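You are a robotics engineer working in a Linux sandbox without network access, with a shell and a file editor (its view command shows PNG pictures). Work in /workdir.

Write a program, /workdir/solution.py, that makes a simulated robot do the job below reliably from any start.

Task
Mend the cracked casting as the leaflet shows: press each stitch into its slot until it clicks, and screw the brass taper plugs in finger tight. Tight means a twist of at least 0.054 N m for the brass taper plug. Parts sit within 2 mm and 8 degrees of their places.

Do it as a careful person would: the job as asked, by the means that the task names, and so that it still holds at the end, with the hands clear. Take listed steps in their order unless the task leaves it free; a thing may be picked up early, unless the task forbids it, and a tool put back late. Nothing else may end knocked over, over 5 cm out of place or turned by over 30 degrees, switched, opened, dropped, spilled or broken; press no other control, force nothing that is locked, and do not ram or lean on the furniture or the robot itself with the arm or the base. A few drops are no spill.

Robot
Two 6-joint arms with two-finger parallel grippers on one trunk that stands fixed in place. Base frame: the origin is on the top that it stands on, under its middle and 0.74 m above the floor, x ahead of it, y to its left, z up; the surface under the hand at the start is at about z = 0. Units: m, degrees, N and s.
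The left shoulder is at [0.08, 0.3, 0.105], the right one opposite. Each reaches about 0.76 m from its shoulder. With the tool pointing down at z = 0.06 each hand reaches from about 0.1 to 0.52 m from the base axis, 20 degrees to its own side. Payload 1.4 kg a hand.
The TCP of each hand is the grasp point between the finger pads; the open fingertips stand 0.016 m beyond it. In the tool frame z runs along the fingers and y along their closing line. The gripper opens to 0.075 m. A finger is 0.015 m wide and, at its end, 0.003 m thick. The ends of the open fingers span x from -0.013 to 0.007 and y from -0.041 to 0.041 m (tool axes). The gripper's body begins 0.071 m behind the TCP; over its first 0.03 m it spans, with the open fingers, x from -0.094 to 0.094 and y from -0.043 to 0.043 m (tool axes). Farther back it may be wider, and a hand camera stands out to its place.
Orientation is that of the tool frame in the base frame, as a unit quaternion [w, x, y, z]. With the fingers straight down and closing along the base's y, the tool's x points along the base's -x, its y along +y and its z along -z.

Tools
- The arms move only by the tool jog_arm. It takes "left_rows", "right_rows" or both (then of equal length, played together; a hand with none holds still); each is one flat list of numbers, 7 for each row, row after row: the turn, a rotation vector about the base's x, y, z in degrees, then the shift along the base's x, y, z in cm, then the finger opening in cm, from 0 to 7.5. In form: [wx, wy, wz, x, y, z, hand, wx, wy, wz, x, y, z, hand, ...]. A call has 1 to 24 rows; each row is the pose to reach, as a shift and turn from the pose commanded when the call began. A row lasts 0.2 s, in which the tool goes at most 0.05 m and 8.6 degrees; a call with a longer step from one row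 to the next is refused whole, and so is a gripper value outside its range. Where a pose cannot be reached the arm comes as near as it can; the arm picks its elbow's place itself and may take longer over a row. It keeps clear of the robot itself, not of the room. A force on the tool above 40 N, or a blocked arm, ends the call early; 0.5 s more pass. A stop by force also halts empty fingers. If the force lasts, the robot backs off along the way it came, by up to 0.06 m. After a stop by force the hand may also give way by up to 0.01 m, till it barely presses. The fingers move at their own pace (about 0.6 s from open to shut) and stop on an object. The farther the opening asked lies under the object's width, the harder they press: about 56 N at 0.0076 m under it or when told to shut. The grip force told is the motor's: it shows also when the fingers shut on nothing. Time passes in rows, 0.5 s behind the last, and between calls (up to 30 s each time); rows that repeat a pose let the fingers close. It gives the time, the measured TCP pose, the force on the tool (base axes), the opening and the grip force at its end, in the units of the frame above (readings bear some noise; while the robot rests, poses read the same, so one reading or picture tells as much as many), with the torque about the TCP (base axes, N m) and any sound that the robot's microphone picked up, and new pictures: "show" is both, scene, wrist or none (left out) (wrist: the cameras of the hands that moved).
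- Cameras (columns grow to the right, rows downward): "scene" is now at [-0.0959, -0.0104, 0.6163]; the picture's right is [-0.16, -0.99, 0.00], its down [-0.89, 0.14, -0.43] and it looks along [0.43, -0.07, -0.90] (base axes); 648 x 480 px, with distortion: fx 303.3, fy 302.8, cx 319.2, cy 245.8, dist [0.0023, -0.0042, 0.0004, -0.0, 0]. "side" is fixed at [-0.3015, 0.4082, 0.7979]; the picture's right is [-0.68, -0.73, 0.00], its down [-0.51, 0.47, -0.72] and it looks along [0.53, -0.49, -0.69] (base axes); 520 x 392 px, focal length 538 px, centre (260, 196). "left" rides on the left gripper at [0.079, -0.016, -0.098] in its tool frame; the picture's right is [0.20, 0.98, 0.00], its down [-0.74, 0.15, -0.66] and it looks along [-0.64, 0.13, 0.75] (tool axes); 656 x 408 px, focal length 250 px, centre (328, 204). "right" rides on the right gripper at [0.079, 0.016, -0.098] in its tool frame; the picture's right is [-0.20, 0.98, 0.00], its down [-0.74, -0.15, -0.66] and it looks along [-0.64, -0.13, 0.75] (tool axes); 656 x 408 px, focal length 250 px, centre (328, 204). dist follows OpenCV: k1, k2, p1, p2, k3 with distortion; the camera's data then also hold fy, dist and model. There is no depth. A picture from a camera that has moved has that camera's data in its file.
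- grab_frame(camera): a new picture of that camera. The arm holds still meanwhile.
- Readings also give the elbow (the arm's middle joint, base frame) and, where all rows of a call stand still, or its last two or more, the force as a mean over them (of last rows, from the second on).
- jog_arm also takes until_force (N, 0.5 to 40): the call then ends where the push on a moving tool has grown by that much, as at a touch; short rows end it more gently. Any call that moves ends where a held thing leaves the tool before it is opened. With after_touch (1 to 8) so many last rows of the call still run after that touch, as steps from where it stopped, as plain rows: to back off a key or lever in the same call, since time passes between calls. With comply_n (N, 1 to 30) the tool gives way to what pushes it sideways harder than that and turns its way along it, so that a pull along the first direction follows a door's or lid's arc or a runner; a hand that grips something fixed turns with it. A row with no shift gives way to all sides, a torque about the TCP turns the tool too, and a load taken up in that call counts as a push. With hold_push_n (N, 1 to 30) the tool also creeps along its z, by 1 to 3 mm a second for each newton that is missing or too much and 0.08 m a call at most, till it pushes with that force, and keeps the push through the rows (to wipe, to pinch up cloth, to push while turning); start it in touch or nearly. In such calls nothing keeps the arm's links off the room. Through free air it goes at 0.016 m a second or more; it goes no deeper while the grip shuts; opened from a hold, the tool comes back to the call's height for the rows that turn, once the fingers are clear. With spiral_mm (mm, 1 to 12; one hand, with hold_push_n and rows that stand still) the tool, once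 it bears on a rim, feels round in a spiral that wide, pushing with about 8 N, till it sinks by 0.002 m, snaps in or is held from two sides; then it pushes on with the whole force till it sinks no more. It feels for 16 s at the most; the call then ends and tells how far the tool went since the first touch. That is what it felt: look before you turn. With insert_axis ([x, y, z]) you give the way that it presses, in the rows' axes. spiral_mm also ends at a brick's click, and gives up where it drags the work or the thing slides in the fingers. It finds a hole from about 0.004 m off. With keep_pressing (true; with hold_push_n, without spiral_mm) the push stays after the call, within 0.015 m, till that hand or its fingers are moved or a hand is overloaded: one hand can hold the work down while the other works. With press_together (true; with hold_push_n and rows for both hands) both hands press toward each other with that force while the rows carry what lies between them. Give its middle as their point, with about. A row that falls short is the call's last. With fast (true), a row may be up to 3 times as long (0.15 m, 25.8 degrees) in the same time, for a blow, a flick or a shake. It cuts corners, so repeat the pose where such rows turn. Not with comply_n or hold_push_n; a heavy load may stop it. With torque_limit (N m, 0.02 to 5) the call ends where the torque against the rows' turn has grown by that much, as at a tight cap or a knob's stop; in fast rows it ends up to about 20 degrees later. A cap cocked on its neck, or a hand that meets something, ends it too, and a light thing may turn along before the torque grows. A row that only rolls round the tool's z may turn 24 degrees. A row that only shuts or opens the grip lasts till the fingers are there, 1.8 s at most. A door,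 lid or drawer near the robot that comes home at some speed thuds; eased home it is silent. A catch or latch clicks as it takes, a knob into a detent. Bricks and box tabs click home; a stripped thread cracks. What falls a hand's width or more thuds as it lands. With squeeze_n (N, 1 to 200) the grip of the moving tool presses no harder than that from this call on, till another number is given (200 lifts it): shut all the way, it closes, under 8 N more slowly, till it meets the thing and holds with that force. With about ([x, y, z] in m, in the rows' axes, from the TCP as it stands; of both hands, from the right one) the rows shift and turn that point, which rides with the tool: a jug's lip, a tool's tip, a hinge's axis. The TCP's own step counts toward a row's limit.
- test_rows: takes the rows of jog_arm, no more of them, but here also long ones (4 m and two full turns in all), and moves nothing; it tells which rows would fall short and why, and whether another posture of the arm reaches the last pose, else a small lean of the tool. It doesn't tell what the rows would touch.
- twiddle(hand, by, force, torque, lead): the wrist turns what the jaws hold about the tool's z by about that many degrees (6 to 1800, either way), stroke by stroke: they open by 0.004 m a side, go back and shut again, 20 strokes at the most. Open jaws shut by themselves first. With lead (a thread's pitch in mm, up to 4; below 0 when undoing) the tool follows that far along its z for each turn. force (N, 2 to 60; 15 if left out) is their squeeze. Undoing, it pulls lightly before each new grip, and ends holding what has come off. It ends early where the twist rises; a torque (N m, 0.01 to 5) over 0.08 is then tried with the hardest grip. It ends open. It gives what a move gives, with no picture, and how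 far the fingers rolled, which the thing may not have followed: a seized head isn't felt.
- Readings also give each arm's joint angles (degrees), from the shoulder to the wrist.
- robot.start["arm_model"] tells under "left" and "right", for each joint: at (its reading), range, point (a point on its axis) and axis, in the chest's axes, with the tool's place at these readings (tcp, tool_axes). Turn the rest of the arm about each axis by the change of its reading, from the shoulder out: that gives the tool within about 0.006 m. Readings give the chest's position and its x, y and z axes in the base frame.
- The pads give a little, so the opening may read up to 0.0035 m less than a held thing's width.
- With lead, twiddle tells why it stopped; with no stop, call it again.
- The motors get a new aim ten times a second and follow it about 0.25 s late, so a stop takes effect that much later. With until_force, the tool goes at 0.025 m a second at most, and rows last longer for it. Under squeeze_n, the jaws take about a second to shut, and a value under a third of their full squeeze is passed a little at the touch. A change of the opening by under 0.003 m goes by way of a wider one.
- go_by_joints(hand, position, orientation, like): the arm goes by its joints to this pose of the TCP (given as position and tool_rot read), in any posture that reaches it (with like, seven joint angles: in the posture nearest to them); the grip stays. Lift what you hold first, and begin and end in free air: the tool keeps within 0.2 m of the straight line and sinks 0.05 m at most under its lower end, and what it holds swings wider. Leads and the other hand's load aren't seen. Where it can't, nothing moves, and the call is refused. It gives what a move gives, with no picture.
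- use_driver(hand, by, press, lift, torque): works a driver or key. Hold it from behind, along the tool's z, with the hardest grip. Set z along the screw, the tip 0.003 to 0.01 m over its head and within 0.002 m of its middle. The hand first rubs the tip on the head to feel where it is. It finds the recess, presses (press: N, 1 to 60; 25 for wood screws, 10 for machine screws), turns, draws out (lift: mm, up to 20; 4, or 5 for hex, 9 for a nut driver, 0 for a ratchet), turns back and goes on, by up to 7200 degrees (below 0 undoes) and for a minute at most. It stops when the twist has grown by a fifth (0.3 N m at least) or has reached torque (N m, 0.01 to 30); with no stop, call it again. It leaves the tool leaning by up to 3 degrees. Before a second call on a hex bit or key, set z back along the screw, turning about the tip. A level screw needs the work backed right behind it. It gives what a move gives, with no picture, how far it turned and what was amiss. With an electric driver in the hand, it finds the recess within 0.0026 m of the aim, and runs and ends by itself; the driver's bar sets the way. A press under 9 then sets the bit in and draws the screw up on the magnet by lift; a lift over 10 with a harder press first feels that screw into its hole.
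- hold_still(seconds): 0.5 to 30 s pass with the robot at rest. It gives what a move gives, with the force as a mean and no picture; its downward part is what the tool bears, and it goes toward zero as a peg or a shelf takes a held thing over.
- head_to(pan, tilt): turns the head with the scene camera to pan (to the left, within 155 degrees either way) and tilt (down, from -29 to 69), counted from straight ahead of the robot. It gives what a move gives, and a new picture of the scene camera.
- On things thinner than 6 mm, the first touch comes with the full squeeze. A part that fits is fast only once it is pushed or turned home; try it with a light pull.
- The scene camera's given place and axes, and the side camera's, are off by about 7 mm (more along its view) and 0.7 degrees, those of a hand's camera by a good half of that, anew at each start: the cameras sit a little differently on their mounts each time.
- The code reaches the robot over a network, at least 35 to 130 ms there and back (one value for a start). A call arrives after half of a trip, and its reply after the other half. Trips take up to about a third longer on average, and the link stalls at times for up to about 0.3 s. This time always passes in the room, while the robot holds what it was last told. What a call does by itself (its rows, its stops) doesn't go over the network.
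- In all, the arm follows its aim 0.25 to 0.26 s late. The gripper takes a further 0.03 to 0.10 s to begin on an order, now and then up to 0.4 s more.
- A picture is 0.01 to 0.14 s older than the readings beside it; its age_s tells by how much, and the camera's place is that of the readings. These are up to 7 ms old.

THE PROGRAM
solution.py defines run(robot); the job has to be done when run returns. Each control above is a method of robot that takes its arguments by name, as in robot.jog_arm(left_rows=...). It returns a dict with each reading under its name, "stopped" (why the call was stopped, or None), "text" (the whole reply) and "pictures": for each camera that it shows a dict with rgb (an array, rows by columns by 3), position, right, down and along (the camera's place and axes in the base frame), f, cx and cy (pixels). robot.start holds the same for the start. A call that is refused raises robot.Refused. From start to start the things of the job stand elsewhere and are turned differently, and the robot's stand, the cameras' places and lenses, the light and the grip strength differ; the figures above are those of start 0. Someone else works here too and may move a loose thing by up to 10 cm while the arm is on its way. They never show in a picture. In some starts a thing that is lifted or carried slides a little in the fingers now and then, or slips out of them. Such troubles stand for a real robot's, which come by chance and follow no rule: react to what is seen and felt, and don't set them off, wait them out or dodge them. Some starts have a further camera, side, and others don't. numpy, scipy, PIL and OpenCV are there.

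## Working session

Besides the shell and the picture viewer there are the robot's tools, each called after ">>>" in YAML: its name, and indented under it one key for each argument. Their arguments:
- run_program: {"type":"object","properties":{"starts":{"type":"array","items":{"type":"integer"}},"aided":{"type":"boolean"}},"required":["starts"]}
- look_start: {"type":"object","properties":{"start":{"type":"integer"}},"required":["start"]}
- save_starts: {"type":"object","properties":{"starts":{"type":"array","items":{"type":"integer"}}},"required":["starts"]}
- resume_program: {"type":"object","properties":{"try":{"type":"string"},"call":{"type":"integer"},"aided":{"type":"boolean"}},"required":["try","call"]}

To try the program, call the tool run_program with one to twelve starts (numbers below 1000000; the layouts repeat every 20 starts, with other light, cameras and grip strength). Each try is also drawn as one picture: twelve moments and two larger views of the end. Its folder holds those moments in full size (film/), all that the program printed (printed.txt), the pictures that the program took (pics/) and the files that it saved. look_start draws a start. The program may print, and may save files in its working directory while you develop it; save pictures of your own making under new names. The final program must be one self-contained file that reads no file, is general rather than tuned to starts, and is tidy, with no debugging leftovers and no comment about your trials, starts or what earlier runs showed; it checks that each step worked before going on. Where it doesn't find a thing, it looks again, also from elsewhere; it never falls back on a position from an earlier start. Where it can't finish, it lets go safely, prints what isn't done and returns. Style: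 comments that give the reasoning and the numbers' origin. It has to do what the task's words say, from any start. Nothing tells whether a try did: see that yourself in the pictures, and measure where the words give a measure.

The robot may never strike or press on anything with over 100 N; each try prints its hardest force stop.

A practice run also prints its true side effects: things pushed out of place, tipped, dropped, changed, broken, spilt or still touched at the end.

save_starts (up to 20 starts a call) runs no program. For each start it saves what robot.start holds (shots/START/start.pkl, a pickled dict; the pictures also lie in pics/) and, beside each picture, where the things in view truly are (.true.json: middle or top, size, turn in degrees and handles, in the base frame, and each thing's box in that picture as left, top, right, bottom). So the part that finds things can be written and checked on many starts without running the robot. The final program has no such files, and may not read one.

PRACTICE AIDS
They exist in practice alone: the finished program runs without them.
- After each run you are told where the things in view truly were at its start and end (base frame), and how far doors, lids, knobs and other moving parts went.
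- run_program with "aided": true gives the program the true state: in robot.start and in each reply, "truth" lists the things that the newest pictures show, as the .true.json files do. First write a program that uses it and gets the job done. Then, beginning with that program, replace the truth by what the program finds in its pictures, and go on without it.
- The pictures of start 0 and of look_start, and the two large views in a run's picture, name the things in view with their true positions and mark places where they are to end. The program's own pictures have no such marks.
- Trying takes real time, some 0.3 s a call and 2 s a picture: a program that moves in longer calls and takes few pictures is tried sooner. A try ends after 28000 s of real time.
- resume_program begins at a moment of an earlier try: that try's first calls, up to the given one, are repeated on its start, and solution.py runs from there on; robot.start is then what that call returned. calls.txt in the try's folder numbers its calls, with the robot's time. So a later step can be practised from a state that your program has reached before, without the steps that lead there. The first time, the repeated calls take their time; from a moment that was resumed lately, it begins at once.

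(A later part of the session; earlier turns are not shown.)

```bash
cd /workdir && cat src/c_vision.py src/d_things.py src/e_gripper.py
```

```text
# ---------------------------------------------------------------- pictures

_LEVEL = np.arange(256) / 255
LINEAR = np.where(_LEVEL < 0.04045, _LEVEL / 12.92, ((_LEVEL + 0.055) / 1.055) ** 2.4).astype("f")

# Hue range (degrees) and the saturation at which a pixel counts by half, after white balance.
PAINTS = {"yellow": (34.5, 60, 0.3), "red": (-8, 13, 0.3), "blue": (208, 230, 0.28),
          "brown": (22, 34.5, 0.28), "green": (100, 170, 0.13), "teal": (188, 224, 0.2)}
NEAR = 0.02  # what is nearer to the lens than this is cut off


def ramp(value, middle, width):
    return np.clip((value - middle) / width + 0.5, 0, 1)


def sample(image, pixels):
    pixels = np.asarray(pixels, "f")
    return cv2.remap(image, pixels[..., 0], pixels[..., 1], cv2.INTER_LINEAR,
                     borderMode=cv2.BORDER_REPLICATE)


def camera_pose(picture):
    axes = np.array([picture["right"], picture["down"], picture["along"]]).T
    return pose(picture["position"], Rotation.from_matrix(axes).as_matrix())


class View:
    """A picture in linear light with the table as white, and its camera's pose."""

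    def __init__(self, picture, camera):
        rgb = picture["rgb"]
        self.camera = camera
        self.focal = np.array([picture["f"], picture.get("fy", picture["f"])])
        self.centre = np.array([picture["cx"], picture["cy"]])
        self.size = np.array(rgb.shape[1::-1])
        if picture.get("dist") is not None:
            lens = np.c_[np.r_[np.diag(self.focal), [[0, 0]]], np.r_[self.centre, 1]]
            rgb = cv2.undistort(rgb, lens, np.asarray(picture["dist"], float))
        self.hidden = np.zeros(rgb.shape[:2], "f")
        self.light = LINEAR[rgb] / self.white(LINEAR[rgb])
        self.tint = cv2.cvtColor(rgb.astype("f") / 255, cv2.COLOR_RGB2YCrCb)[..., 1:].copy()
        smooth = np.sqrt(cv2.GaussianBlur(self.light, (0, 0), 0.5))
        self.hue, self.saturation, self.value = cv2.split(cv2.cvtColor(smooth, cv2.COLOR_RGB2HSV))
        self.masks = {}

    def white(self, light):
        """The usual colour of what is bright and nearly grey on the near part of the table."""
        pixels = grid(range(0, self.size[0], 4), range(0, self.size[1], 4)).astype(int)
        colours = light[pixels[:, 1], pixels[:, 0]]
        level, spot = colours.mean(1), self.on_plane(pixels, 0)
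        grey = (np.ptp(colours, axis=1) < 0.45 * level) & (level > 0.6 * np.percentile(level, 75))
        table = grey & (np.abs(spot[:, 0] - 0.22) < 0.2) & (np.abs(spot[:, 1]) < 0.65)
        return np.median(colours[table if table.sum() > 150 else grey], 0)

    def paint(self, name):
        """From 0 to 1 for each pixel: how surely it has this colour."""
        if name not in self.masks:
            special = {"dark": self.dark, "black": self.black, "steel": self.steel, "brass": self.brass, "wood": self.wood}
            self.masks[name] = (special[name]() if name in special else self.coloured(*PAINTS[name])).astype("f")
        return self.masks[name]

    def coloured(self, low, high, least):
        hue = (self.hue + 20) % 360 - 20
        return (ramp(hue, low, 3) * (1 - ramp(hue, high, 3)) * ramp(self.saturation, least, least)
                * ramp(self.value, 0.12, 0.08))

    def dark(self):
        around = cv2.morphologyEx(self.value, cv2.MORPH_CLOSE, np.ones((41, 41)))
        return 1 - ramp(self.value / (around + 0.01), 0.65, 0.3)

    def black(self):
        return 1 - ramp(self.value, 0.5, 0.3)

    def wood(self):
        return self.paint("brown") * (1 - ramp(self.saturation, 0.64, 0.06))

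    def brass(self):
        """Brass that mirrors wood takes on its hue, but more saturated; yellow plastic is bright as well."""
        vivid = ramp(self.saturation, 0.64, 0.06)
        plastic = ramp(self.saturation, 0.62, 0.06) * ramp(self.value, 0.85, 0.1) * ramp(self.hue, 42, 2)
        mask = np.maximum(self.paint("yellow"), self.paint("brown") * vivid) * (1 - plastic)
        glint = cv2.morphologyEx(mask, cv2.MORPH_CLOSE, np.ones((9, 9))) * ramp(self.value, 1.15, 0.1)
        return np.maximum(mask, glint * (1 - plastic))

    def steel(self):
        """Bare steel is striped lighter and darker than what it lies on, but neither black nor coloured."""
        around = cv2.medianBlur(np.uint8(self.value.clip(0, 1.25) * 200), 61) / np.float32(200)
        grey = 1 - ramp(self.saturation, 0.3, 0.1) * ramp(self.value, 0.45, 0.1)
        mask = ramp(np.abs(self.value / (around + 0.01) - 1), 0.15, 0.1) * cv2.erode(grey, np.ones((3, 3)))
        black = cv2.morphologyEx(1 - ramp(self.value, 0.35, 0.1), cv2.MORPH_OPEN, np.ones((3, 3)))
        return cv2.morphologyEx(mask, cv2.MORPH_CLOSE, np.ones((5, 5))) * grey * (1 - black)

    def behind(self, bodies):
        """The same view, blind where these convex bodies are."""
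        view, mask = copy.copy(self), np.zeros(self.hidden.shape, np.uint8)
        for body in bodies:
            depth = self.depth(body)
            ahead, back = body[depth > NEAR], body[depth <= NEAR]
            if len(ahead):
                share = (depth[depth > NEAR, None] - NEAR) / (depth[depth > NEAR, None] - depth[depth <= NEAR])
                cut = (ahead[:, None] + share[..., None] * (back - ahead[:, None])).reshape(-1, 3)
                cv2.fillConvexPoly(mask, cv2.convexHull(np.int32(self.project(np.r_[ahead, cut]).round())), 1)
        view.hidden = np.maximum(self.hidden, cv2.dilate(mask, np.ones((3, 3))))
        return view

    def depth(self, points):
        return (points - self.camera[:3, 3]) @ self.camera[:3, 2]

    def project(self, points):
        local = (np.asarray(points) - self.camera[:3, 3]) @ self.camera[:3, :3]
        return local[..., :2] / np.maximum(local[..., 2:], 0.005) * self.focal + self.centre

    def on_plane(self, pixels, height):
        flat = (np.asarray(pixels) - self.centre) / self.focal
        ray = np.concatenate([flat, np.ones_like(flat[..., :1])], -1) @ self.camera[:3, :3].T
        return self.camera[:3, 3] + ray * (height - self.camera[2, 3]) / np.minimum(ray[..., 2:], -0.01)

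    def shows(self, pixels, margin=3):
        inside = ((pixels >= margin) & (pixels <= self.size - 1 - margin)).all(-1)
        return inside & (sample(self.hidden, pixels[None])[0] < 0.1)


# ---------------------------------------------------------------- fitting shapes to pictures

class Outline:
    """Flat round patches of one colour that face along z: discs, or the mouths of bores."""

    def __init__(self, colour, centres, radius, angles):
        self.colour, self.rim = colour, 6 * MM
        self.bodies = [circle(radius, 0) + centre for centre in centres]
        self.normals = np.array([rot_z(a * DEG)[0] for ring in angles for a in ring])
        self.points = np.repeat(np.array(centres), [len(ring) for ring in angles], 0) + radius * self.normals

    def faces(self, view, frame):
        return angle_between(view.camera[:3, 3] - frame[:3, 3], frame[:3, 2]) < 78 * DEG

    def contour(self, view, frame):
        """Points on the outline, and the outward direction at each in the picture."""
        pixels = view.project(carry(frame, self.points))
        along = view.project(carry(frame, self.points + np.cross(Z_AXIS, self.normals) * 1e-4)) - pixels
        outward = along[:, ::-1] * [-1, 1]
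        return self.points, outward / np.maximum(norm(outward, axis=1), 1e-9)[:, None]


class Solid:
    """Convex bodies of one colour, seen by their common silhouette."""

    def __init__(self, colour, bodies, rim=4 * MM):
        self.colour, self.bodies, self.rim = colour, bodies, rim

    def faces(self, view, frame):
        return True

    def contour(self, view, frame):
        pixels = [view.project(carry(frame, body)) for body in self.bodies]
        hulls = [cv2.convexHull(p.astype("f"), returnPoints=False)[:, 0] for p in pixels]
        points, outward = [], []
        for body, pixel, hull in zip(self.bodies, pixels, hulls):
            along = np.roll(pixel[hull], -1, 0) - pixel[hull]
            length = np.r_[0, np.cumsum(norm(along, axis=1))]
            at = np.linspace(0, length[-1], int(np.clip(length[-1] / 2.5, 12, 90)), endpoint=False) + 0.01
            side = np.minimum(np.searchsorted(length, at) - 1, len(hull) - 1)
            share = ((at - length[side]) / np.diff(length)[side])[:, None]
            point = body[hull][side] * (1 - share) + np.roll(body[hull], -1, 0)[side] * share
            free, seen = np.ones(len(at), bool), view.project(carry(frame, point))
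            for other, rim in zip(pixels, hulls):
                if other is not pixel:
                    rim = other[rim].astype("f")
                    free &= [cv2.pointPolygonTest(rim, tuple(p), True) < -1.5 for p in seen]
            points.append(point[free])
            outward.append((along[:, ::-1] * [1, -1] / norm(along, axis=1)[:, None].clip(1e-9))[side][free])
        return np.concatenate(points), np.concatenate(outward)


def without(colour, share):
    """A projector that takes most of one colour's direction out of any colour."""
    direction = np.array(colour) / norm(colour)
    return (np.eye(3) - share * np.outer(direction, direction)).astype("f")


# An edge is located in whatever does not vary beside it: brass has facets of any brightness,
# and the discs lie on grey steel of any brightness, so for them only the tint counts.
EDGE_FILTER = {"brass": without((1, 0.58, 0.12), 0.8)}
EDGE_BIAS = 0.19  # px: the tone curve and sharpening make the bright side of an edge this much wider


def find_edges(view, shape, pixels, outward, reach):
    """How far out each point's edge lies in the picture (px), and where one was found."""
    steps = np.arange(-reach - 3, reach + 3.01, 0.5)
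    line = pixels[:, None] + steps[:, None] * outward[:, None]
    mask = sample(view.paint(shape.colour), line) * (1 - sample(view.hidden, line))
    if isinstance(shape, Outline) and shape.colour != "dark":
        colour = sample(view.tint, line)
    else:
        colour = sample(view.light, line) @ EDGE_FILTER.get(shape.colour, np.eye(3))
    middle = np.arange(5, len(steps) - 5)
    drop = mask[:, middle - 4] - mask[:, middle + 4]
    slope = norm(colour[:, middle + 2] - colour[:, middle - 2], axis=2)
    merit = np.sqrt(slope) * np.clip(drop, 0, 0.6) * (1 - 0.35 * np.abs(steps[middle]) / reach)
    rows, best = np.arange(len(pixels)), np.argmax(merit[:, 1:-1], 1) + 1
    best = np.clip(best + np.argmax([slope[rows, best + k] for k in (-1, 0, 1)], 0) - 1, 1, len(middle) - 2)
    before, peak, after = (slope[rows, best + k] for k in (-1, 0, 1))
    away = steps[middle][best] + 0.25 * np.clip((before - after) / np.minimum(before - 2 * peak + after, -1e-6), -2, 2)
    if shape.colour == "dark":
        away += EDGE_BIAS
    return away, (drop[rows, best] > 0.35) & view.shows(pixels + away[:, None] * outward)


Fit = namedtuple("Fit", "frame matched in_sight weight")


def fit_pose(sights, prior, sigma, reaches=(4, 3, 2, 2), start=None):
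    """The pose that lays shapes' contours on the edges in their views, held loosely to a prior.

    Also tells how many contour points then lie on an edge, how many are in sight, and the
    inverse covariance that the edges alone give the pose.
    """
    frame, matched, in_sight, known = prior if start is None else start, 0, 0, np.zeros((6, 6))
    for reach in reaches:
        pairs, in_sight, matched = [], 0, 0
        for view, shape in sights:
            points, outward = shape.contour(view, frame)
            pixels = view.project(carry(frame, points))
            away, found = find_edges(view, shape, pixels, outward, reach)
            in_sight += view.shows(pixels).sum()
            pairs.append((view, points[found], outward[found], ((pixels * outward).sum(1) + away)[found]))
        if sum(len(pair[1]) for pair in pairs) < 6:
            break

        def miss(step):
            moved = nudged(frame, step)
            return np.concatenate([(view.project(carry(moved, points)) * outward).sum(1) - edge
                                   for view, points, outward, edge in pairs])

        for _ in range(3):
            error, slope = slopes(miss, 6)
            # Neighbouring points share their errors, so each counts for about half.
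            weight = 0.5 / (max(0.35, reach / 4 - 0.15) ** 2 + error ** 2)
            known = slope.T * weight @ slope
            frame = nudged(frame, -np.linalg.solve(known + np.diag(sigma ** -2),
                                                   slope.T @ (weight * error) + offset(frame, prior) / sigma ** 2))
        matched = (np.abs(miss(np.zeros(6))) < 0.8).sum()
    return Fit(frame, matched, in_sight, known)


def draw(view, shape, frame, corner, size, zoom=1):
    """The shape's silhouette in a window of the picture."""
    image = np.zeros((size[1] * zoom, size[0] * zoom), np.uint8)
    for body in shape.bodies:
        pixels = (view.project(carry(frame, body)) - corner + 0.5) * zoom - 0.5
        cv2.fillConvexPoly(image, cv2.convexHull(np.int32(pixels.clip(-9e3, 9e3) * 16)), 255, cv2.LINE_8, 4)
    return cv2.resize(image, tuple(size), interpolation=cv2.INTER_AREA).astype("f") / 255


def window(image, corner, size, outside):
    """A part of an image that may reach past its border."""
    return cv2.warpAffine(image, np.c_[np.eye(2), -corner], tuple(size), flags=cv2.INTER_NEAREST,
                          borderValue=outside)


def slide(view, shape, frame, span):
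    """Slide a shape up to span px over its colour; returns the best overlap (1 at most) and pose.

    Colour that spills over the silhouette counts against it, and hidden pixels don't count.
    """
    points = carry(frame, np.concatenate(shape.bodies))
    middle, pixels = points.mean(0), view.project(points)
    if not shape.faces(view, frame) or view.depth(points).min() < 0.04 or np.ptp(pixels, axis=0).max() > 700:
        return 0.0, frame
    rim = int(np.clip(shape.rim * view.focal[0] / view.depth(middle), 3, 20))
    corner = np.floor(pixels.min(0)) - rim - 1
    size = (np.ceil(pixels.max(0)) + rim + 2 - corner).astype(int)
    inside = draw(view, shape, frame, corner, size, 3 if size.max() < 120 else 1)
    around = cv2.dilate(inside, cv2.getStructuringElement(cv2.MORPH_ELLIPSE, (2 * rim + 1,) * 2))
    around = np.maximum(around - np.minimum(3 * cv2.GaussianBlur(inside, (0, 0), 0.8), 1), 0)  # blur spills by a pixel
    visible = 1 - window(view.hidden, corner - span, size + 2 * span, 1)
    colour = window(view.paint(shape.colour), corner - span, size + 2 * span, 0) * visible
    overlap = cv2.matchTemplate(colour, inside - around, cv2.TM_CCORR)
    overlap /= np.maximum(cv2.matchTemplate(visible, inside, cv2.TM_CCORR), 0.6 * inside.sum() + 1e-6)
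    _, score, _, at = cv2.minMaxLoc(overlap)
    return score, shifted(frame, view.on_plane(view.project(middle) + at - span, middle[2]) - middle)


def blobs(view, colour, join, least):
    """The pixels of each patch of a colour; patches within join px count as one."""
    mask = (view.paint(colour) > 0.5 + view.hidden).astype(np.uint8)
    count, labels = cv2.connectedComponents(cv2.dilate(mask, np.ones((join + 1, join + 1))))
    pixels = np.argwhere(mask)[:, ::-1]
    label = labels[pixels[:, 1], pixels[:, 0]]
    return [pixels[label == k] for k in np.flatnonzero(np.bincount(label, minlength=count) >= least)]


# ---------------------------------------------------------------- the things of the job

# Sizes are those of the kit, measured in close pictures. The casting's frame lies in the middle
# of its top, with x across the crack; slots and holes follow each other along it every 21 mm.
CASTING_TOP, CASTING_HALF = 24 * MM, np.array([70, 125]) * MM
PITCH, BORE_RADIUS, DISC_RADIUS = 10.5 * MM, 5.25 * MM, 3.66 * MM
STITCH_HEIGHT, STITCH_RADIUS, SLOT_DEPTH = 17 * MM, 5 * MM, 8 * MM
PLUG_LENGTH, THREAD_LENGTH, HEAD_LENGTH, HEAD_FLATS = 36 * MM, 10.5 * MM, 20 * MM, 12 * MM
THREAD_PITCH, THREAD_BEGINS = 1.5 * MM, 1.5 * MM  # a plug drops this deep into its hole
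SEATED_FOOT = 13.5 * MM  # the height of its foot when the taper binds, six turns later
LOBES = {"long": 7, "medium": 5, "short": 3, "plug": 1}
KIT = {"long": 1, "medium": 2, "short": 2, "plug": 5}
COLOUR = {"long": "red", "medium": "blue", "short": "yellow", "plug": "brass"}

# The leaflet's order: the long stitch, both medium, both short, and then the five plugs.
PLACES = [(kind, np.array([x, y, 0]) * MM) for kind, x, y in (
    ("long", 4, 98.5), ("medium", 6, 56.5), ("medium", -6, 14.5), ("short", -5, -27.5), ("short", 8, -69.5),
    ("plug", 8, 77.5), ("plug", 0, 35.5), ("plug", -9, -6.5), ("plug", 2, -48.5), ("plug", 11, -90.5))]


def lobe_centres(kind, height=0.0):
    return grid((np.arange(LOBES[kind]) - (LOBES[kind] - 1) / 2) * PITCH, [0], [height])


def look_alikes(kind, frame):
    """A row of lobes looks much the same when it is shifted by one of them, and a hex when it is turned."""
    if kind == "plug":
        return [frame] + [frame @ pose(rotation=rot_z(30 * DEG))] * int(frame[2, 2] > 0.9)
    return [frame @ pose(X_AXIS * lobes * PITCH) for lobes in (0, -1, 1)]


def mouths(places):
    """The rims of empty slots and holes; where lobes join, there is no rim."""
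    centres, angles = [], []
    for kind, middle in places:
        for k, centre in enumerate(lobe_centres(kind) + middle):
            centres.append(centre)
            angles.append([60, 90, 120, 240, 270, 300] + [150, 180, 210] * (k == 0)
                          + [-30, 0, 30] * (k == LOBES[kind] - 1))
    return Outline("dark", centres, BORE_RADIUS, angles)


def steel_shape(kind):
    ends = lobe_centres(kind)[[0, -1]]
    return Solid("steel", [np.concatenate([circle(STITCH_RADIUS, z) + end for end in ends for z in (0, STITCH_HEIGHT)])])


def part_shape(kind, origin=(0, 0, 0), sunk=0.0):
    """What pictures show of a part. Its frame lies in its foot, z up and x along a stitch."""
    if kind != "plug":
        centres = lobe_centres(kind, STITCH_HEIGHT) + origin
        return Outline(COLOUR[kind], centres, DISC_RADIUS, [range(0, 360, 30)] * len(centres))
    # A hex head, a thin neck and a tapered thread; chamfers take about 0.7 mm off each end.
    corner, neck = HEAD_FLATS / np.sqrt(3), PLUG_LENGTH - HEAD_LENGTH
    foot = np.clip(sunk, 0.6 * MM, THREAD_LENGTH - 0.1 * MM)
    bodies = [np.r_[circle(corner, PLUG_LENGTH - 0.9 * MM, 6), circle(corner, neck, 6)],
              np.r_[circle(3 * MM, neck), circle(3 * MM, THREAD_LENGTH)],
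              np.r_[circle(3 * MM, 13 * MM), circle(5 * MM, THREAD_LENGTH), circle(4.3 * MM + foot / 15, foot)]]
    return Solid("brass", [body + origin for body in bodies], rim=5 * MM)
# ---------------------------------------------------------------- the gripper as its camera sees it

# Straight edges of the right hand's fingers (mm, tool frame, shut): which finger, then both ends
# in such an order that the finger lies to the left in the picture. The left hand is the mirror image.
FINGER_EDGES = np.array([
    (-1, 7.1, -3.4, 11.7, 6.9, -7.3, -10.1), (-1, 7.2, -8.9, -14.9, 7.0, -22.0, -46.5),
    (-1, 5.8, -23.9, -49.7, 5.7, -24.0, -65.2), (-1, -46.0, -1.9, -30.2, -7.3, 0.3, 12.6),
    (1, 6.6, 7.6, -9.7, 6.7, 3.8, 11.3), (1, 6.8, 24.9, -52.0, 6.9, 9.5, -15.5),
    (1, 6.5, 25.6, -59.7, 6.5, 25.6, -54.6), (-1, -4.2, -0.1, 16.1, 3.0, -0.1, 16.3),
    (1, -5.5, -0.5, 15.0, -58.3, 2.8, -43.5), (1, -40.7, 25.2, -60.9, 4.3, 25.3, -61.0),
    (-1, 7.7, 34.1, -63.4, 6.8, 20.5, -62.8)])
EDGES_WHEN_NARROW = 8  # the others are hidden under an opening of 50 mm

# A finger's cross-sections (mm): z, the x of its sloping back, and its thickness. Its front is flat.
FINGER = np.array([(16.3, -4.3, 3), (-11, -29, 7.5), (-52, -62, 25), (-70, -62, 25)]) * MM
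FINGER_FRONT, FINGERTIP, FINGER_TAPER, WIDE_OPEN = 6.8 * MM, 16.8 * MM, 0.17, 75 * MM


def camera_as_drawn(side):
    """The hand camera's pose in the tool frame, as the robot's description gives it."""
    right, along = np.array([0.203 * side, 0.9792, 0]), np.array([-0.6424, 0.133 * side, 0.7547])
    axes = Rotation.from_matrix(np.array([right, np.cross(along, right), along]).T).as_matrix()
    return pose([0.079, -0.016 * side, -0.0983], axes)


class FingerEdges:
    """The fingers' edges at an opening, in the frame of the camera as it is drawn."""

    colour = "black"

    def __init__(self, side, gap):
        edges = FINGER_EDGES[:None if gap > 50 * MM else EDGES_WHEN_NARROW]
        ends = (edges[:, 1:].reshape(-1, 2, 3) * MM + edges[:, :1, None] * Y_AXIS * gap / 2) * [1, -side, 1]
        self.side, self.ends = side, carry(inv(camera_as_drawn(side)), ends)

    def contour(self, view, frame):
        share = np.linspace(0, 1, 12)[:, None]
        along = np.diff(view.project(carry(frame, self.ends)), axis=1)[:, 0]
        outward = along[:, ::-1] * [self.side, -self.side] / norm(along, axis=1)[:, None]
        points = self.ends[:, :1] * (1 - share) + self.ends[:, 1:] * share
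        return points.reshape(-1, 3), np.repeat(outward, len(share), 0)


def finger_pieces(gap, sign):
    """One finger and the rail behind it as convex pieces."""
    rings = [grid([back, FINGER_FRONT], sign * (gap / 2 + np.array([-0.7 * MM, thick])), [z])
             for z, back, thick in FINGER]
    return [grid([FINGER_FRONT], [-0.065, 0.065], [-0.062, -0.12])] + [np.r_[a, b] for a, b in zip(rings, rings[1:])]


def finger_points():
    """Points on the finger at +y when shut, closer together towards its tip."""
    points = []
    for z in np.array([16.8, 12, 7, 2, -4, -11, -20, -30, -41, -52]) * MM:
        back, thick = (np.interp(-z, -FINGER[:, 0], FINGER[:, k]) for k in (1, 2))
        points.append(grid(np.linspace(back, FINGER_FRONT, int((FINGER_FRONT - back) / (8 * MM)) + 2), [0, thick], [z]))
    return np.concatenate(points)


# The body's lowest corners (motor, rail, camera) are where it meets a flat surface when tilted.
FINGER_POINTS = finger_points()
BODY_POINTS = np.r_[grid(np.linspace(-95, -20, 5), [-40, -20, 0, 20, 40], [-52]),
                    grid([-45, -20, 7], [-65, -40, -20, 0, 20, 40, 65], [-60]),
                    grid([45, 65, 86], [-40, -20, 0, 20, 40], [-88]),
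                    grid([-95, 94], [-40, 0, 40], [-125]), grid([-45, 7], [-65, 65], [-100])] * MM


def hand_points(gap):
    finger = FINGER_POINTS + Y_AXIS * gap / 2
    return np.r_[finger, finger * [1, -1, 1]], BODY_POINTS
```

```bash
cd /workdir && cat src/f_hand.py src/g_bench.py src/h_scene.py
```

```text
# ---------------------------------------------------------------- moving a hand

# How far a joint's aim must lead it before friction lets it arrive.
FRICTION_LEAD = np.array([0.07, 0.1, 0.12, 0.5, 0.5, 0.6]) * DEG
TOUCH = 7  # N: just above what the joints' friction feigns on a slow descent
PARKED = np.array([-80, -10, 105, 70, 90, 0]) * DEG  # turned outwards, clear of the work and of the other arm
HOVER = 28 * MM  # a hand arrives and leaves this far above where it works


class Trouble(Exception):
    """A step did not work out; the hand is still where the step left it."""


def distance_to_rod(points, start, end):
    share = ((points - start) @ (end - start) / norm(end - start) ** 2).clip(0, 1)
    return norm(points - start - share[:, None] * (end - start), axis=1).min()


def in_steps(joints, goal, step):
    count = int(np.abs(goal - joints).max() / step) + 1
    return list(np.linspace(joints, goal, count + 1)[1:])


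class Hand:
    """One arm. Its poses, such as its last `goal`, are true ones; `aim` and `read` are the motors'."""

    def __init__(self, robot, name):
        self.robot, self.name, self.side = robot, name, 1 if name == "left" else -1
        self.model, self.mount = ArmModel(self.side), camera_as_drawn(self.side)
        self.sounds, self.adrift, self.held = [], True, None
        self.take(robot.start)
        self.aim, self.goal, self.opening = self.read, self.where(), WIDE_OPEN

    def take(self, reply):
        self.reply = reply
        w, x, y, z = reply[self.name + "_tool_rot"]
        self.read = pose(reply[self.name + "_position"], Rotation.from_quat([x, y, z, w]).as_matrix())
        self.gap = reply[self.name + "_finger_gap"]
        self.joints = solve_joints(self.read, self.side)
        self.model.moved_to(self.joints)
        self.sounds.append(str(reply.get("heard")))
        return reply

    def where(self):
        return self.model.tool(self.joints)

    def reaches(self, tool, margin):
        return room_to_limits(self.model.readings_for(tool), margin) > 0

    def rows(self, aims):
        """The robot's rows for these aims; their turns run on past half a circle without a jump."""
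        rows, last = [], np.zeros(3)
        for aim in aims:
            shift, turn = difference(aim, self.aim)
            last = min(turn, turn * (1 - 2 * np.pi / max(norm(turn), 1e-9)), key=lambda way: norm(way - last))
            rows += [*last / DEG, *shift * 100, self.opening * 100]
        return {self.name + "_rows": [float(value) for value in rows]}

    def near_body(self, path):
        body = np.concatenate([carry(links(joints, self.side)[0], BODY_POINTS) for joints in path])
        base = arm_base(self.side)
        return min(distance_to_rod(body, 0 * Z_AXIS, Z_AXIS), distance_to_rod(body, base * [1, 1, 0], base)) < 0.11

    def refused(self, path):
        """The indices of those joint readings that the robot says it would fall short of."""
        text = self.robot.test_rows(**self.rows([links(joints, self.side)[0] for joints in path]))["text"]
        return {int(row) - 1 for row in re.findall(r"\d+", text.split("(")[0])}

    def may_pass(self, path):
        """Whether the robot's guard against its own mast and base lets the arm go along a path."""
        path = path[::-(len(path) // 22 + 1)][::-1]
        return not (self.near_body(path) and self.refused(path))

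    def may_stand(self, tool):
        """Whether that guard allows a pose, even if it should turn out 4 mm nearer to the mast or base."""
        body = min(np.zeros(3), arm_base(self.side), key=lambda axis: norm((axis - tool[:3, 3])[:2]))
        inward = rot_z(heading(body - tool[:3, 3]))[:, 0] * 4 * MM
        poses = [self.model.readings_for(shifted(tool, inward + Z_AXIS * z)) for z in (HOVER, 0)]
        if any(joints is None for joints in poses) or not self.near_body(poses):
            return True
        via = np.r_[poses[0][0], PARKED[1:]]
        path = [*np.linspace(self.joints, via, 7)[1:], *np.linspace(via, poses[0], 6)[1:], poses[1]]
        return not self.refused(path) & {len(path) - 2, len(path) - 1}

    def jog(self, aims, per_call=22, show="none", **options):
        """Play these aims; False if the robot stopped or fell short."""
        for first in range(0, len(aims), per_call):
            chunk, last = aims[first:first + per_call], first + per_call >= len(aims)
            reply = self.take(self.robot.jog_arm(**self.rows(chunk), show=show if last else "none", **options))
            if reply["stopped"] or any("out of reach" in key for key in reply):
                self.aim, self.goal, self.adrift = self.read, self.where(), True
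                return False
            self.aim = chunk[-1]
        return True

    def anchor(self):
        """After a stop the robot's command is known only roughly; in free air, set it anew."""
        if self.adrift:
            aim, reading = self.read, lambda key: self.reply[f"{self.name}_{key}"]
            with suppress(self.robot.Refused):
                self.take(self.robot.go_by_joints(hand=self.name, position=reading("position"),
                                                  orientation=reading("tool_rot"), like=reading("joint angles")))
                self.aim, self.adrift = aim, False

    def readings_for(self, tool):
        joints = self.model.readings_for(tool)
        if room_to_limits(joints) < 0:
            raise Trouble("out of reach")
        return joints

    def aim_at(self, tool, extra=0.0):
        """An aim that leads each joint towards a pose by what its friction holds it back."""
        goal = self.readings_for(tool)
        error = goal - self.joints
        return links(goal + FRICTION_LEAD * np.tanh(error / (0.15 * DEG)) + extra * error, self.side)[0]

    def aims_to(self, tool, step):
        shift, turn = difference(tool, self.goal)
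        count = int(max(norm(shift) / step, norm(turn) / (6 * DEG))) + 1
        start, self.goal = self.goal, tool
        return [self.aim_at(between(start, tool, k / count)) for k in range(1, count + 1)]

    def line(self, tool, step=10 * MM):
        if not self.jog(self.aims_to(tool, step)):
            raise Trouble("the hand was held up")

    def rise(self, height, step=8 * MM):
        self.line(raised(self.goal, height), step)
        self.anchor()

    def follow(self, waypoints):
        """Go by the joints, in rows of up to 35 mm and 8 degrees, with a rest at each corner."""
        aims, joints = [self.aim], solve_joints(self.aim, self.side)
        for goal in waypoints:
            fine = [links(step, self.side)[0] for step in in_steps(joints, goal, 0.25 * DEG)]
            for aim in fine:
                shift, turn = difference(aim, aims[-1])
                if norm(shift) > 32 * MM or norm(turn) > 7 * DEG:
                    aims.append(aim)
            aims, joints = aims + [fine[-1]] * (1 + (len(fine) > 1)), goal
        self.goal = self.model.tool(joints)
        if not self.jog(aims[1:]):
            raise Trouble("the arm was held up")

    def settle(self, tool):
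        """Come to within about a millimetre of a pose; the joints stick and slip by as much."""
        way = self.aims_to(tool, 10 * MM)[:-1]
        for extra in (0, 0.3):
            if not self.jog(way + [self.aim_at(tool, extra)] * 3):
                raise Trouble("the hand was held up")
            way = []
            if norm(difference(tool, self.where())[0]) < 0.7 * MM:
                break
        note("   settled", np.concatenate(difference(tool, self.where())) / spread(1, 1), extra)  # DEV

    def push(self, tool, force):
        """Go slowly down towards a pose; True if the push grew by this force on the way."""
        path = [self.aim] + self.aims_to(tool, 2 * MM)
        if self.jog(path[1:], until_force=force):
            return False
        if not self.reply["stopped"]:
            raise Trouble("out of reach")
        # After a touch the command lies on the rows' line, as far along as the tool got.
        shares = np.linspace(0, 1, 11)
        self.aim = min((between(a, b, share) for a, b in zip(path, path[1:]) for share in shares),
                       key=lambda aim: abs(aim[2, 3] - self.read[2, 3]))
        self.goal = raised(tool, self.where()[2, 3] - tool[2, 3])
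        return True

    def touch(self, tool):
        """True if something is met on the way down. Friction may feign that, but not twice at one height."""
        height = np.inf
        while self.push(tool, TOUCH):
            if height - self.goal[2, 3] < 1 * MM:
                return True
            height = self.goal[2, 3]
        return False

    def grip(self, opening, **options):
        self.opening = opening
        self.jog([self.aim], **options)

    def picture(self):
        """The arm creeps for some tenths of a second, and pictures lag: so wait two rows."""
        self.jog([self.aim] * 2, show="wrist")
        return self.reply["pictures"][self.name]

    def look(self):
        """A view past the finger on the camera's side; the other one hides nothing that is between them."""
        return self.past_finger(View(self.picture(), self.where() @ self.mount), -self.side)

    def past_finger(self, view, sign):
        return view.behind([carry(self.where(), piece) for piece in finger_pieces(self.gap, sign)])

    def find_own_camera(self):
        """Learn how the camera sits on the hand, from the fingers at two openings."""
        camera, sights = self.where() @ camera_as_drawn(self.side), []
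        for opening in (20 * MM, 60 * MM):
            self.grip(opening)
            sights.append((View(self.picture(), camera), FingerEdges(self.side, self.gap)))
        fit = fit_pose(sights, camera, spread(3, 0.4), (24, 16, 10, 6, 4, 3))
        self.mount = camera_as_drawn(self.side) @ inv(fit.frame) @ camera
        return fit.matched > 0.5 * fit.in_sight


# ---------------------------------------------------------------- what is on the bench, and what may not touch

Box = namedtuple("Box", "frame half")


def box_between(frame, low, high):
    low, high = np.array(low), np.array(high)
    return Box(frame @ pose((low + high) / 2), (high - low) / 2)


BASE_PLATES = [box_between(pose(arm_base(side) * [1, 1, 0]), [-0.04, -0.105, 0], [0.04, 0.105, 0.02]) for side in (1, -1)]


def corners(box):
    return carry(box.frame, grid([-1, 1], [-1, 1], [-1, 1]) * box.half)


def distances(points, boxes):
    """How far each point lies outside the nearest box (below 0: inside)."""
    nearest = np.ones(len(points))
    for frame, half in boxes:
        beyond = np.abs((points - frame[:3, 3]) @ frame[:3, :3]) - half
        nearest = np.minimum(nearest, norm(beyond.clip(0), axis=1) + beyond.max(1).clip(None, 0))
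    return nearest


def part_box(kind, frame):
    if kind == "plug":
        return box_between(frame, [-7 * MM, -6.5 * MM, 0], [7 * MM, 6.5 * MM, PLUG_LENGTH])
    half = (LOBES[kind] - 1) / 2 * PITCH + STITCH_RADIUS
    return box_between(frame, [-half, -STITCH_RADIUS, 0], [half, STITCH_RADIUS, STITCH_HEIGHT])


class Part:
    """A stitch or a plug. Its place is the index into PLACES once it has been put there."""

    def __init__(self, kind, frame, score=0.0):
        self.kind, self.frame, self.score = kind, frame, score
        self.place = None

    def box(self):
        return part_box(self.kind, self.frame)

    def middle(self):
        return self.box().frame[:3, 3]


class Bench:
    """What is known of the bench. The world's frame is the one in which the casting was first seen."""

    def __init__(self, casting=None, tall=()):
        self.casting, self.tall, self.blocks, self.parts = casting, list(tall), [], []
        self.bare = np.zeros((0, 3))  # spots where a part may be set down
        self.failed = []  # grasps that did not work: the hand's name and the tool's pose
        self.missed = []  # parts that were not there when a hand came for them

    def low(self):
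        if self.casting is None:
            return []
        return [box_between(self.casting, np.r_[-CASTING_HALF, -CASTING_TOP], np.r_[CASTING_HALF, 0])] + self.blocks

    def loose(self, kind=None):
        return [part for part in self.parts if part.place is None and kind in (None, part.kind)]

    def placed(self):
        return [part for part in self.parts if part.place is not None]

    def boxes(self, without=None):
        return self.tall + self.low() + BASE_PLATES + [part.box() for part in self.parts if part is not without]

    def room(self, hand, joints, gap, boxes, brush=0.0):
        """The least distance from an arm to these boxes; below 0 also if it would touch the table.

        The fingers are wedges: once their tips are in a gap, they may `brush` its sides so deep.
        """
        tool = hand.model.tool(joints)
        fingers, body = (carry(tool, points) for points in hand_points(gap))
        _, places, _ = links(hand.model.true_joints(joints, hand.model.errors), hand.side)
        arm = np.r_[np.linspace(places[2], places[3], 5), places[4:5]] + hand.model.errors[:3]
        if min(fingers[:, 2].min(), body[:, 2].min() - 2 * MM, arm[:, 2].min() - 45 * MM) < 1 * MM:
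            return -1.0
        # The body's points lie 20 mm apart, so they count as balls; so do the forearm's.
        wedge = np.minimum((FINGERTIP - FINGER_POINTS[:, 2]) * FINGER_TAPER, brush)
        radii = np.r_[-wedge, -wedge, np.full(len(body), 7 * MM), np.full(len(arm), 45 * MM)]
        near = [box for box in boxes if norm(box.frame[:2, 3] - tool[:2, 3]) < norm(box.half) + 0.2]
        return (distances(np.r_[fingers, body, arm], near) - radii).min()


# ---------------------------------------------------------------- finding the big things

# The leaflet is an A3 sheet that leans back on a stand. Its three dark pictures (mm, from the
# middle of its lower edge: to the left and up the sheet) tell where it is.
LEAFLET_LEAN = 27 * DEG
LEAFLET_PRINT = Solid("dark", [np.insert(np.array(quad), 0, 0, 1) @ rot_y(LEAFLET_LEAN).T * MM for quad in (
    [(-52, 104), (-189, 104), (-189, 26), (-52, 26)], [(102, 55), (86, 116), (-41, 84), (-25, 22)],
    [(204, 192), (194, 232), (111, 210), (122, 170)])], rim=10 * MM)
TESTER_SIZE = np.array([0.11, 0.24, 0.11])
BLOCK_SIZES, BLOCK_HEIGHT = np.array([(140, 92, 22), (184, 92, 20)]) * MM, 22 * MM  # the drilled and the grooved one


def search_mouths(view, casting, span, heights, sigma):
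    """The casting's pose from its empty slots and holes, when it is known only roughly."""
    shape = mouths(PLACES)
    tries = sorted((slide(view, shape, nudged(casting, np.r_[0, 0, z * MM, 0, 0, yaw * DEG]), span)
                    for yaw in range(-9, 10, 3) for z in heights), key=lambda found: -found[0])
    fits = [fit_pose([(view, shape)], casting, sigma, (8, 6, 4, 3, 2, 2), frame) for _, frame in tries[:4]]
    return max(fits, key=lambda fit: fit.matched)


def find_casting(view):
    """Try each green patch within the arms' reach; only the casting has the pattern of mouths."""
    fits = []
    for pixels in blobs(view, "green", 12, 400):
        points = view.on_plane(pixels, CASTING_TOP)
        middle = np.percentile(points, [2, 98], 0).mean(0)
        if 0.1 < middle[0] < 0.6 and abs(middle[1]) < 0.6:
            fits.append(search_mouths(view, pose(middle), 14, [0], spread((20, 20, 0.1), (0.1, 0.1, 5))))
    best = max(fits, key=lambda fit: fit.matched, default=None)
    return best.frame if best and best.matched > 0.5 * len(mouths(PLACES).points) else None


def find_leaflet(view, casting):
    """Boxes for the sheet and for the stand behind it, which lies beyond the casting."""
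    tries = [slide(view, LEAFLET_PRINT, pose(casting[:3, 3] * [1, 1, 0] + [0.18, y, 0], rot_z(yaw * DEG)), 40)
             for y in (-0.1, 0, 0.1) for yaw in (-14, -7, 0, 7, 14)]
    score, frame = max((slide(view, LEAFLET_PRINT, frame, 8) for _, frame in tries), key=lambda found: found[0])
    if score < 0.5:
        return None
    frame = fit_pose([(view, LEAFLET_PRINT)], frame, spread((20, 20, 0.1), (0.1, 0.1, 5)), (6, 4, 3, 2)).frame
    return [box_between(frame @ pose(rotation=rot_y(LEAFLET_LEAN)), [-6 * MM, -0.215, 0], [0.08, 0.215, 0.3]),
            box_between(frame, [-6 * MM, -0.215, 0], [0.2, 0.215, 0.012])]


def find_tester(view):
    """Boxes for the teal tester of the other job and for the chart that stands behind it.

    Seen from above, only its lower edges lie where they seem to lie on the table; all the rest
    seems farther away. So its near corner is the nearest that any of its pixels seems, less a
    margin for the very foot, which lies in shadow.
    """
    mask = cv2.morphologyEx((view.paint("teal") > 0.5).astype(np.uint8), cv2.MORPH_OPEN, np.ones((2, 2)))
    _, labels, stats, _ = cv2.connectedComponentsWithStats(mask)
    boxes = []
    for label in np.flatnonzero(stats[1:, cv2.CC_STAT_AREA] > 800) + 1:
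        points = view.on_plane(np.argwhere(labels == label)[:, ::-1], 0)
        right = points[:, 1].min()
        corner = pose([points[points[:, 1] < right + 0.1, 0].min(), right, 0])
        if 0.15 < corner[0, 3] < 0.7 and 0 < right < 0.5:
            boxes += [box_between(corner, [-25 * MM, -15 * MM, 0], TESTER_SIZE + 5 * MM),
                      box_between(corner, [TESTER_SIZE[0], -0.05, 0], [0.3, 0.4, 0.35])]
    return boxes


CELL = 2 * MM
MAP_X, MAP_Y = np.arange(0.05, 0.6, CELL), np.arange(-0.75, 0.45, CELL)


def top_view(views, paint, heights):
    """A map of the share of views in which each spot has a colour at all these heights, and of their number."""
    spots = grid(MAP_X, MAP_Y, [0]).reshape(len(MAP_X), len(MAP_Y), 3)
    votes, seen = np.zeros(spots.shape[:2]), np.zeros(spots.shape[:2])
    for view in views:
        pixels = [view.project(spots + Z_AXIS * z) for z in heights]
        clear = np.where(view.hidden > 0, 0, 1).astype("f")
        clear[[0, -1]], clear[:, [0, -1]] = 0, 0
        weight = np.min([sample(clear, at) for at in pixels], 0) * (np.abs(view.depth(spots) - 0.23) < 0.19)
        votes += weight * np.min([sample(paint(view), at) for at in pixels], 0)
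        seen += weight
    return votes / (seen + 0.01), seen


def find_blocks(views):
    """The wooden blocks: a spot is under one if it shows wood both at its foot and at its top."""
    wood = top_view(views, lambda view: view.paint("wood"), (2 * MM, BLOCK_HEIGHT - 2 * MM))[0]
    mask = cv2.morphologyEx(cv2.blur(wood, (3, 3)), cv2.MORPH_CLOSE, np.ones((3, 3))) > 0.3
    mask = cv2.morphologyEx(mask.astype(np.uint8), cv2.MORPH_OPEN, np.ones((7, 7)))
    blocks = []
    for contour in cv2.findContours(mask, cv2.RETR_EXTERNAL, cv2.CHAIN_APPROX_SIMPLE)[0]:
        (column, row), (wide, deep), angle = cv2.minAreaRect(contour)
        rough = np.array([max(wide, deep) * CELL, min(wide, deep) * CELL, BLOCK_HEIGHT])
        size = min([*BLOCK_SIZES[np.abs(BLOCK_SIZES - rough).max(1) < 20 * MM], rough], key=lambda size: size is rough)
        frame = pose([MAP_X[0] + row * CELL, MAP_Y[0] + column * CELL, size[2] / 2], rot_z((90 * (wide > deep) - angle) * DEG))
        if size[0] * size[1] > 0.05 ** 2:
            blocks.append(fit_block(views, Box(frame, size / 2), 5))
    return blocks


def fit_block(views, block, doubt):
    """A block whose place is known to `doubt` mm, moved so that the edges of its top fit these views."""
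    top = Solid("wood", [grid([-1, 1], [-1, 1], [1]) * block.half])
    sights = [(view, top) for view in views if view.depth(carry(block.frame, top.bodies[0])).min() > NEAR]
    return Box(fit_pose(sights, block.frame, spread((doubt, doubt, 0.1), (0.1, 0.1, doubt / 2)), (6, 4, 3)).frame, block.half)


def find_bare_spots(views):
    """Spots on the table, 20 mm apart, with nothing dark or coloured within 30 mm."""
    things, seen = top_view(views, lambda view: np.maximum(view.paint("black"), ramp(view.saturation, 0.25, 0.1)), [3 * MM])
    free = cv2.distanceTransform(((things < 0.5) & (seen > 0.5)).astype(np.uint8), cv2.DIST_L2, 3) * CELL
    spots = grid(MAP_X[::10], MAP_Y[::10], [0])[free[::10, ::10].ravel() > 30 * MM]
    return spots[(spots[:, 0] > 0.14) & (np.abs(spots[:, 1]) < 0.6)]
```

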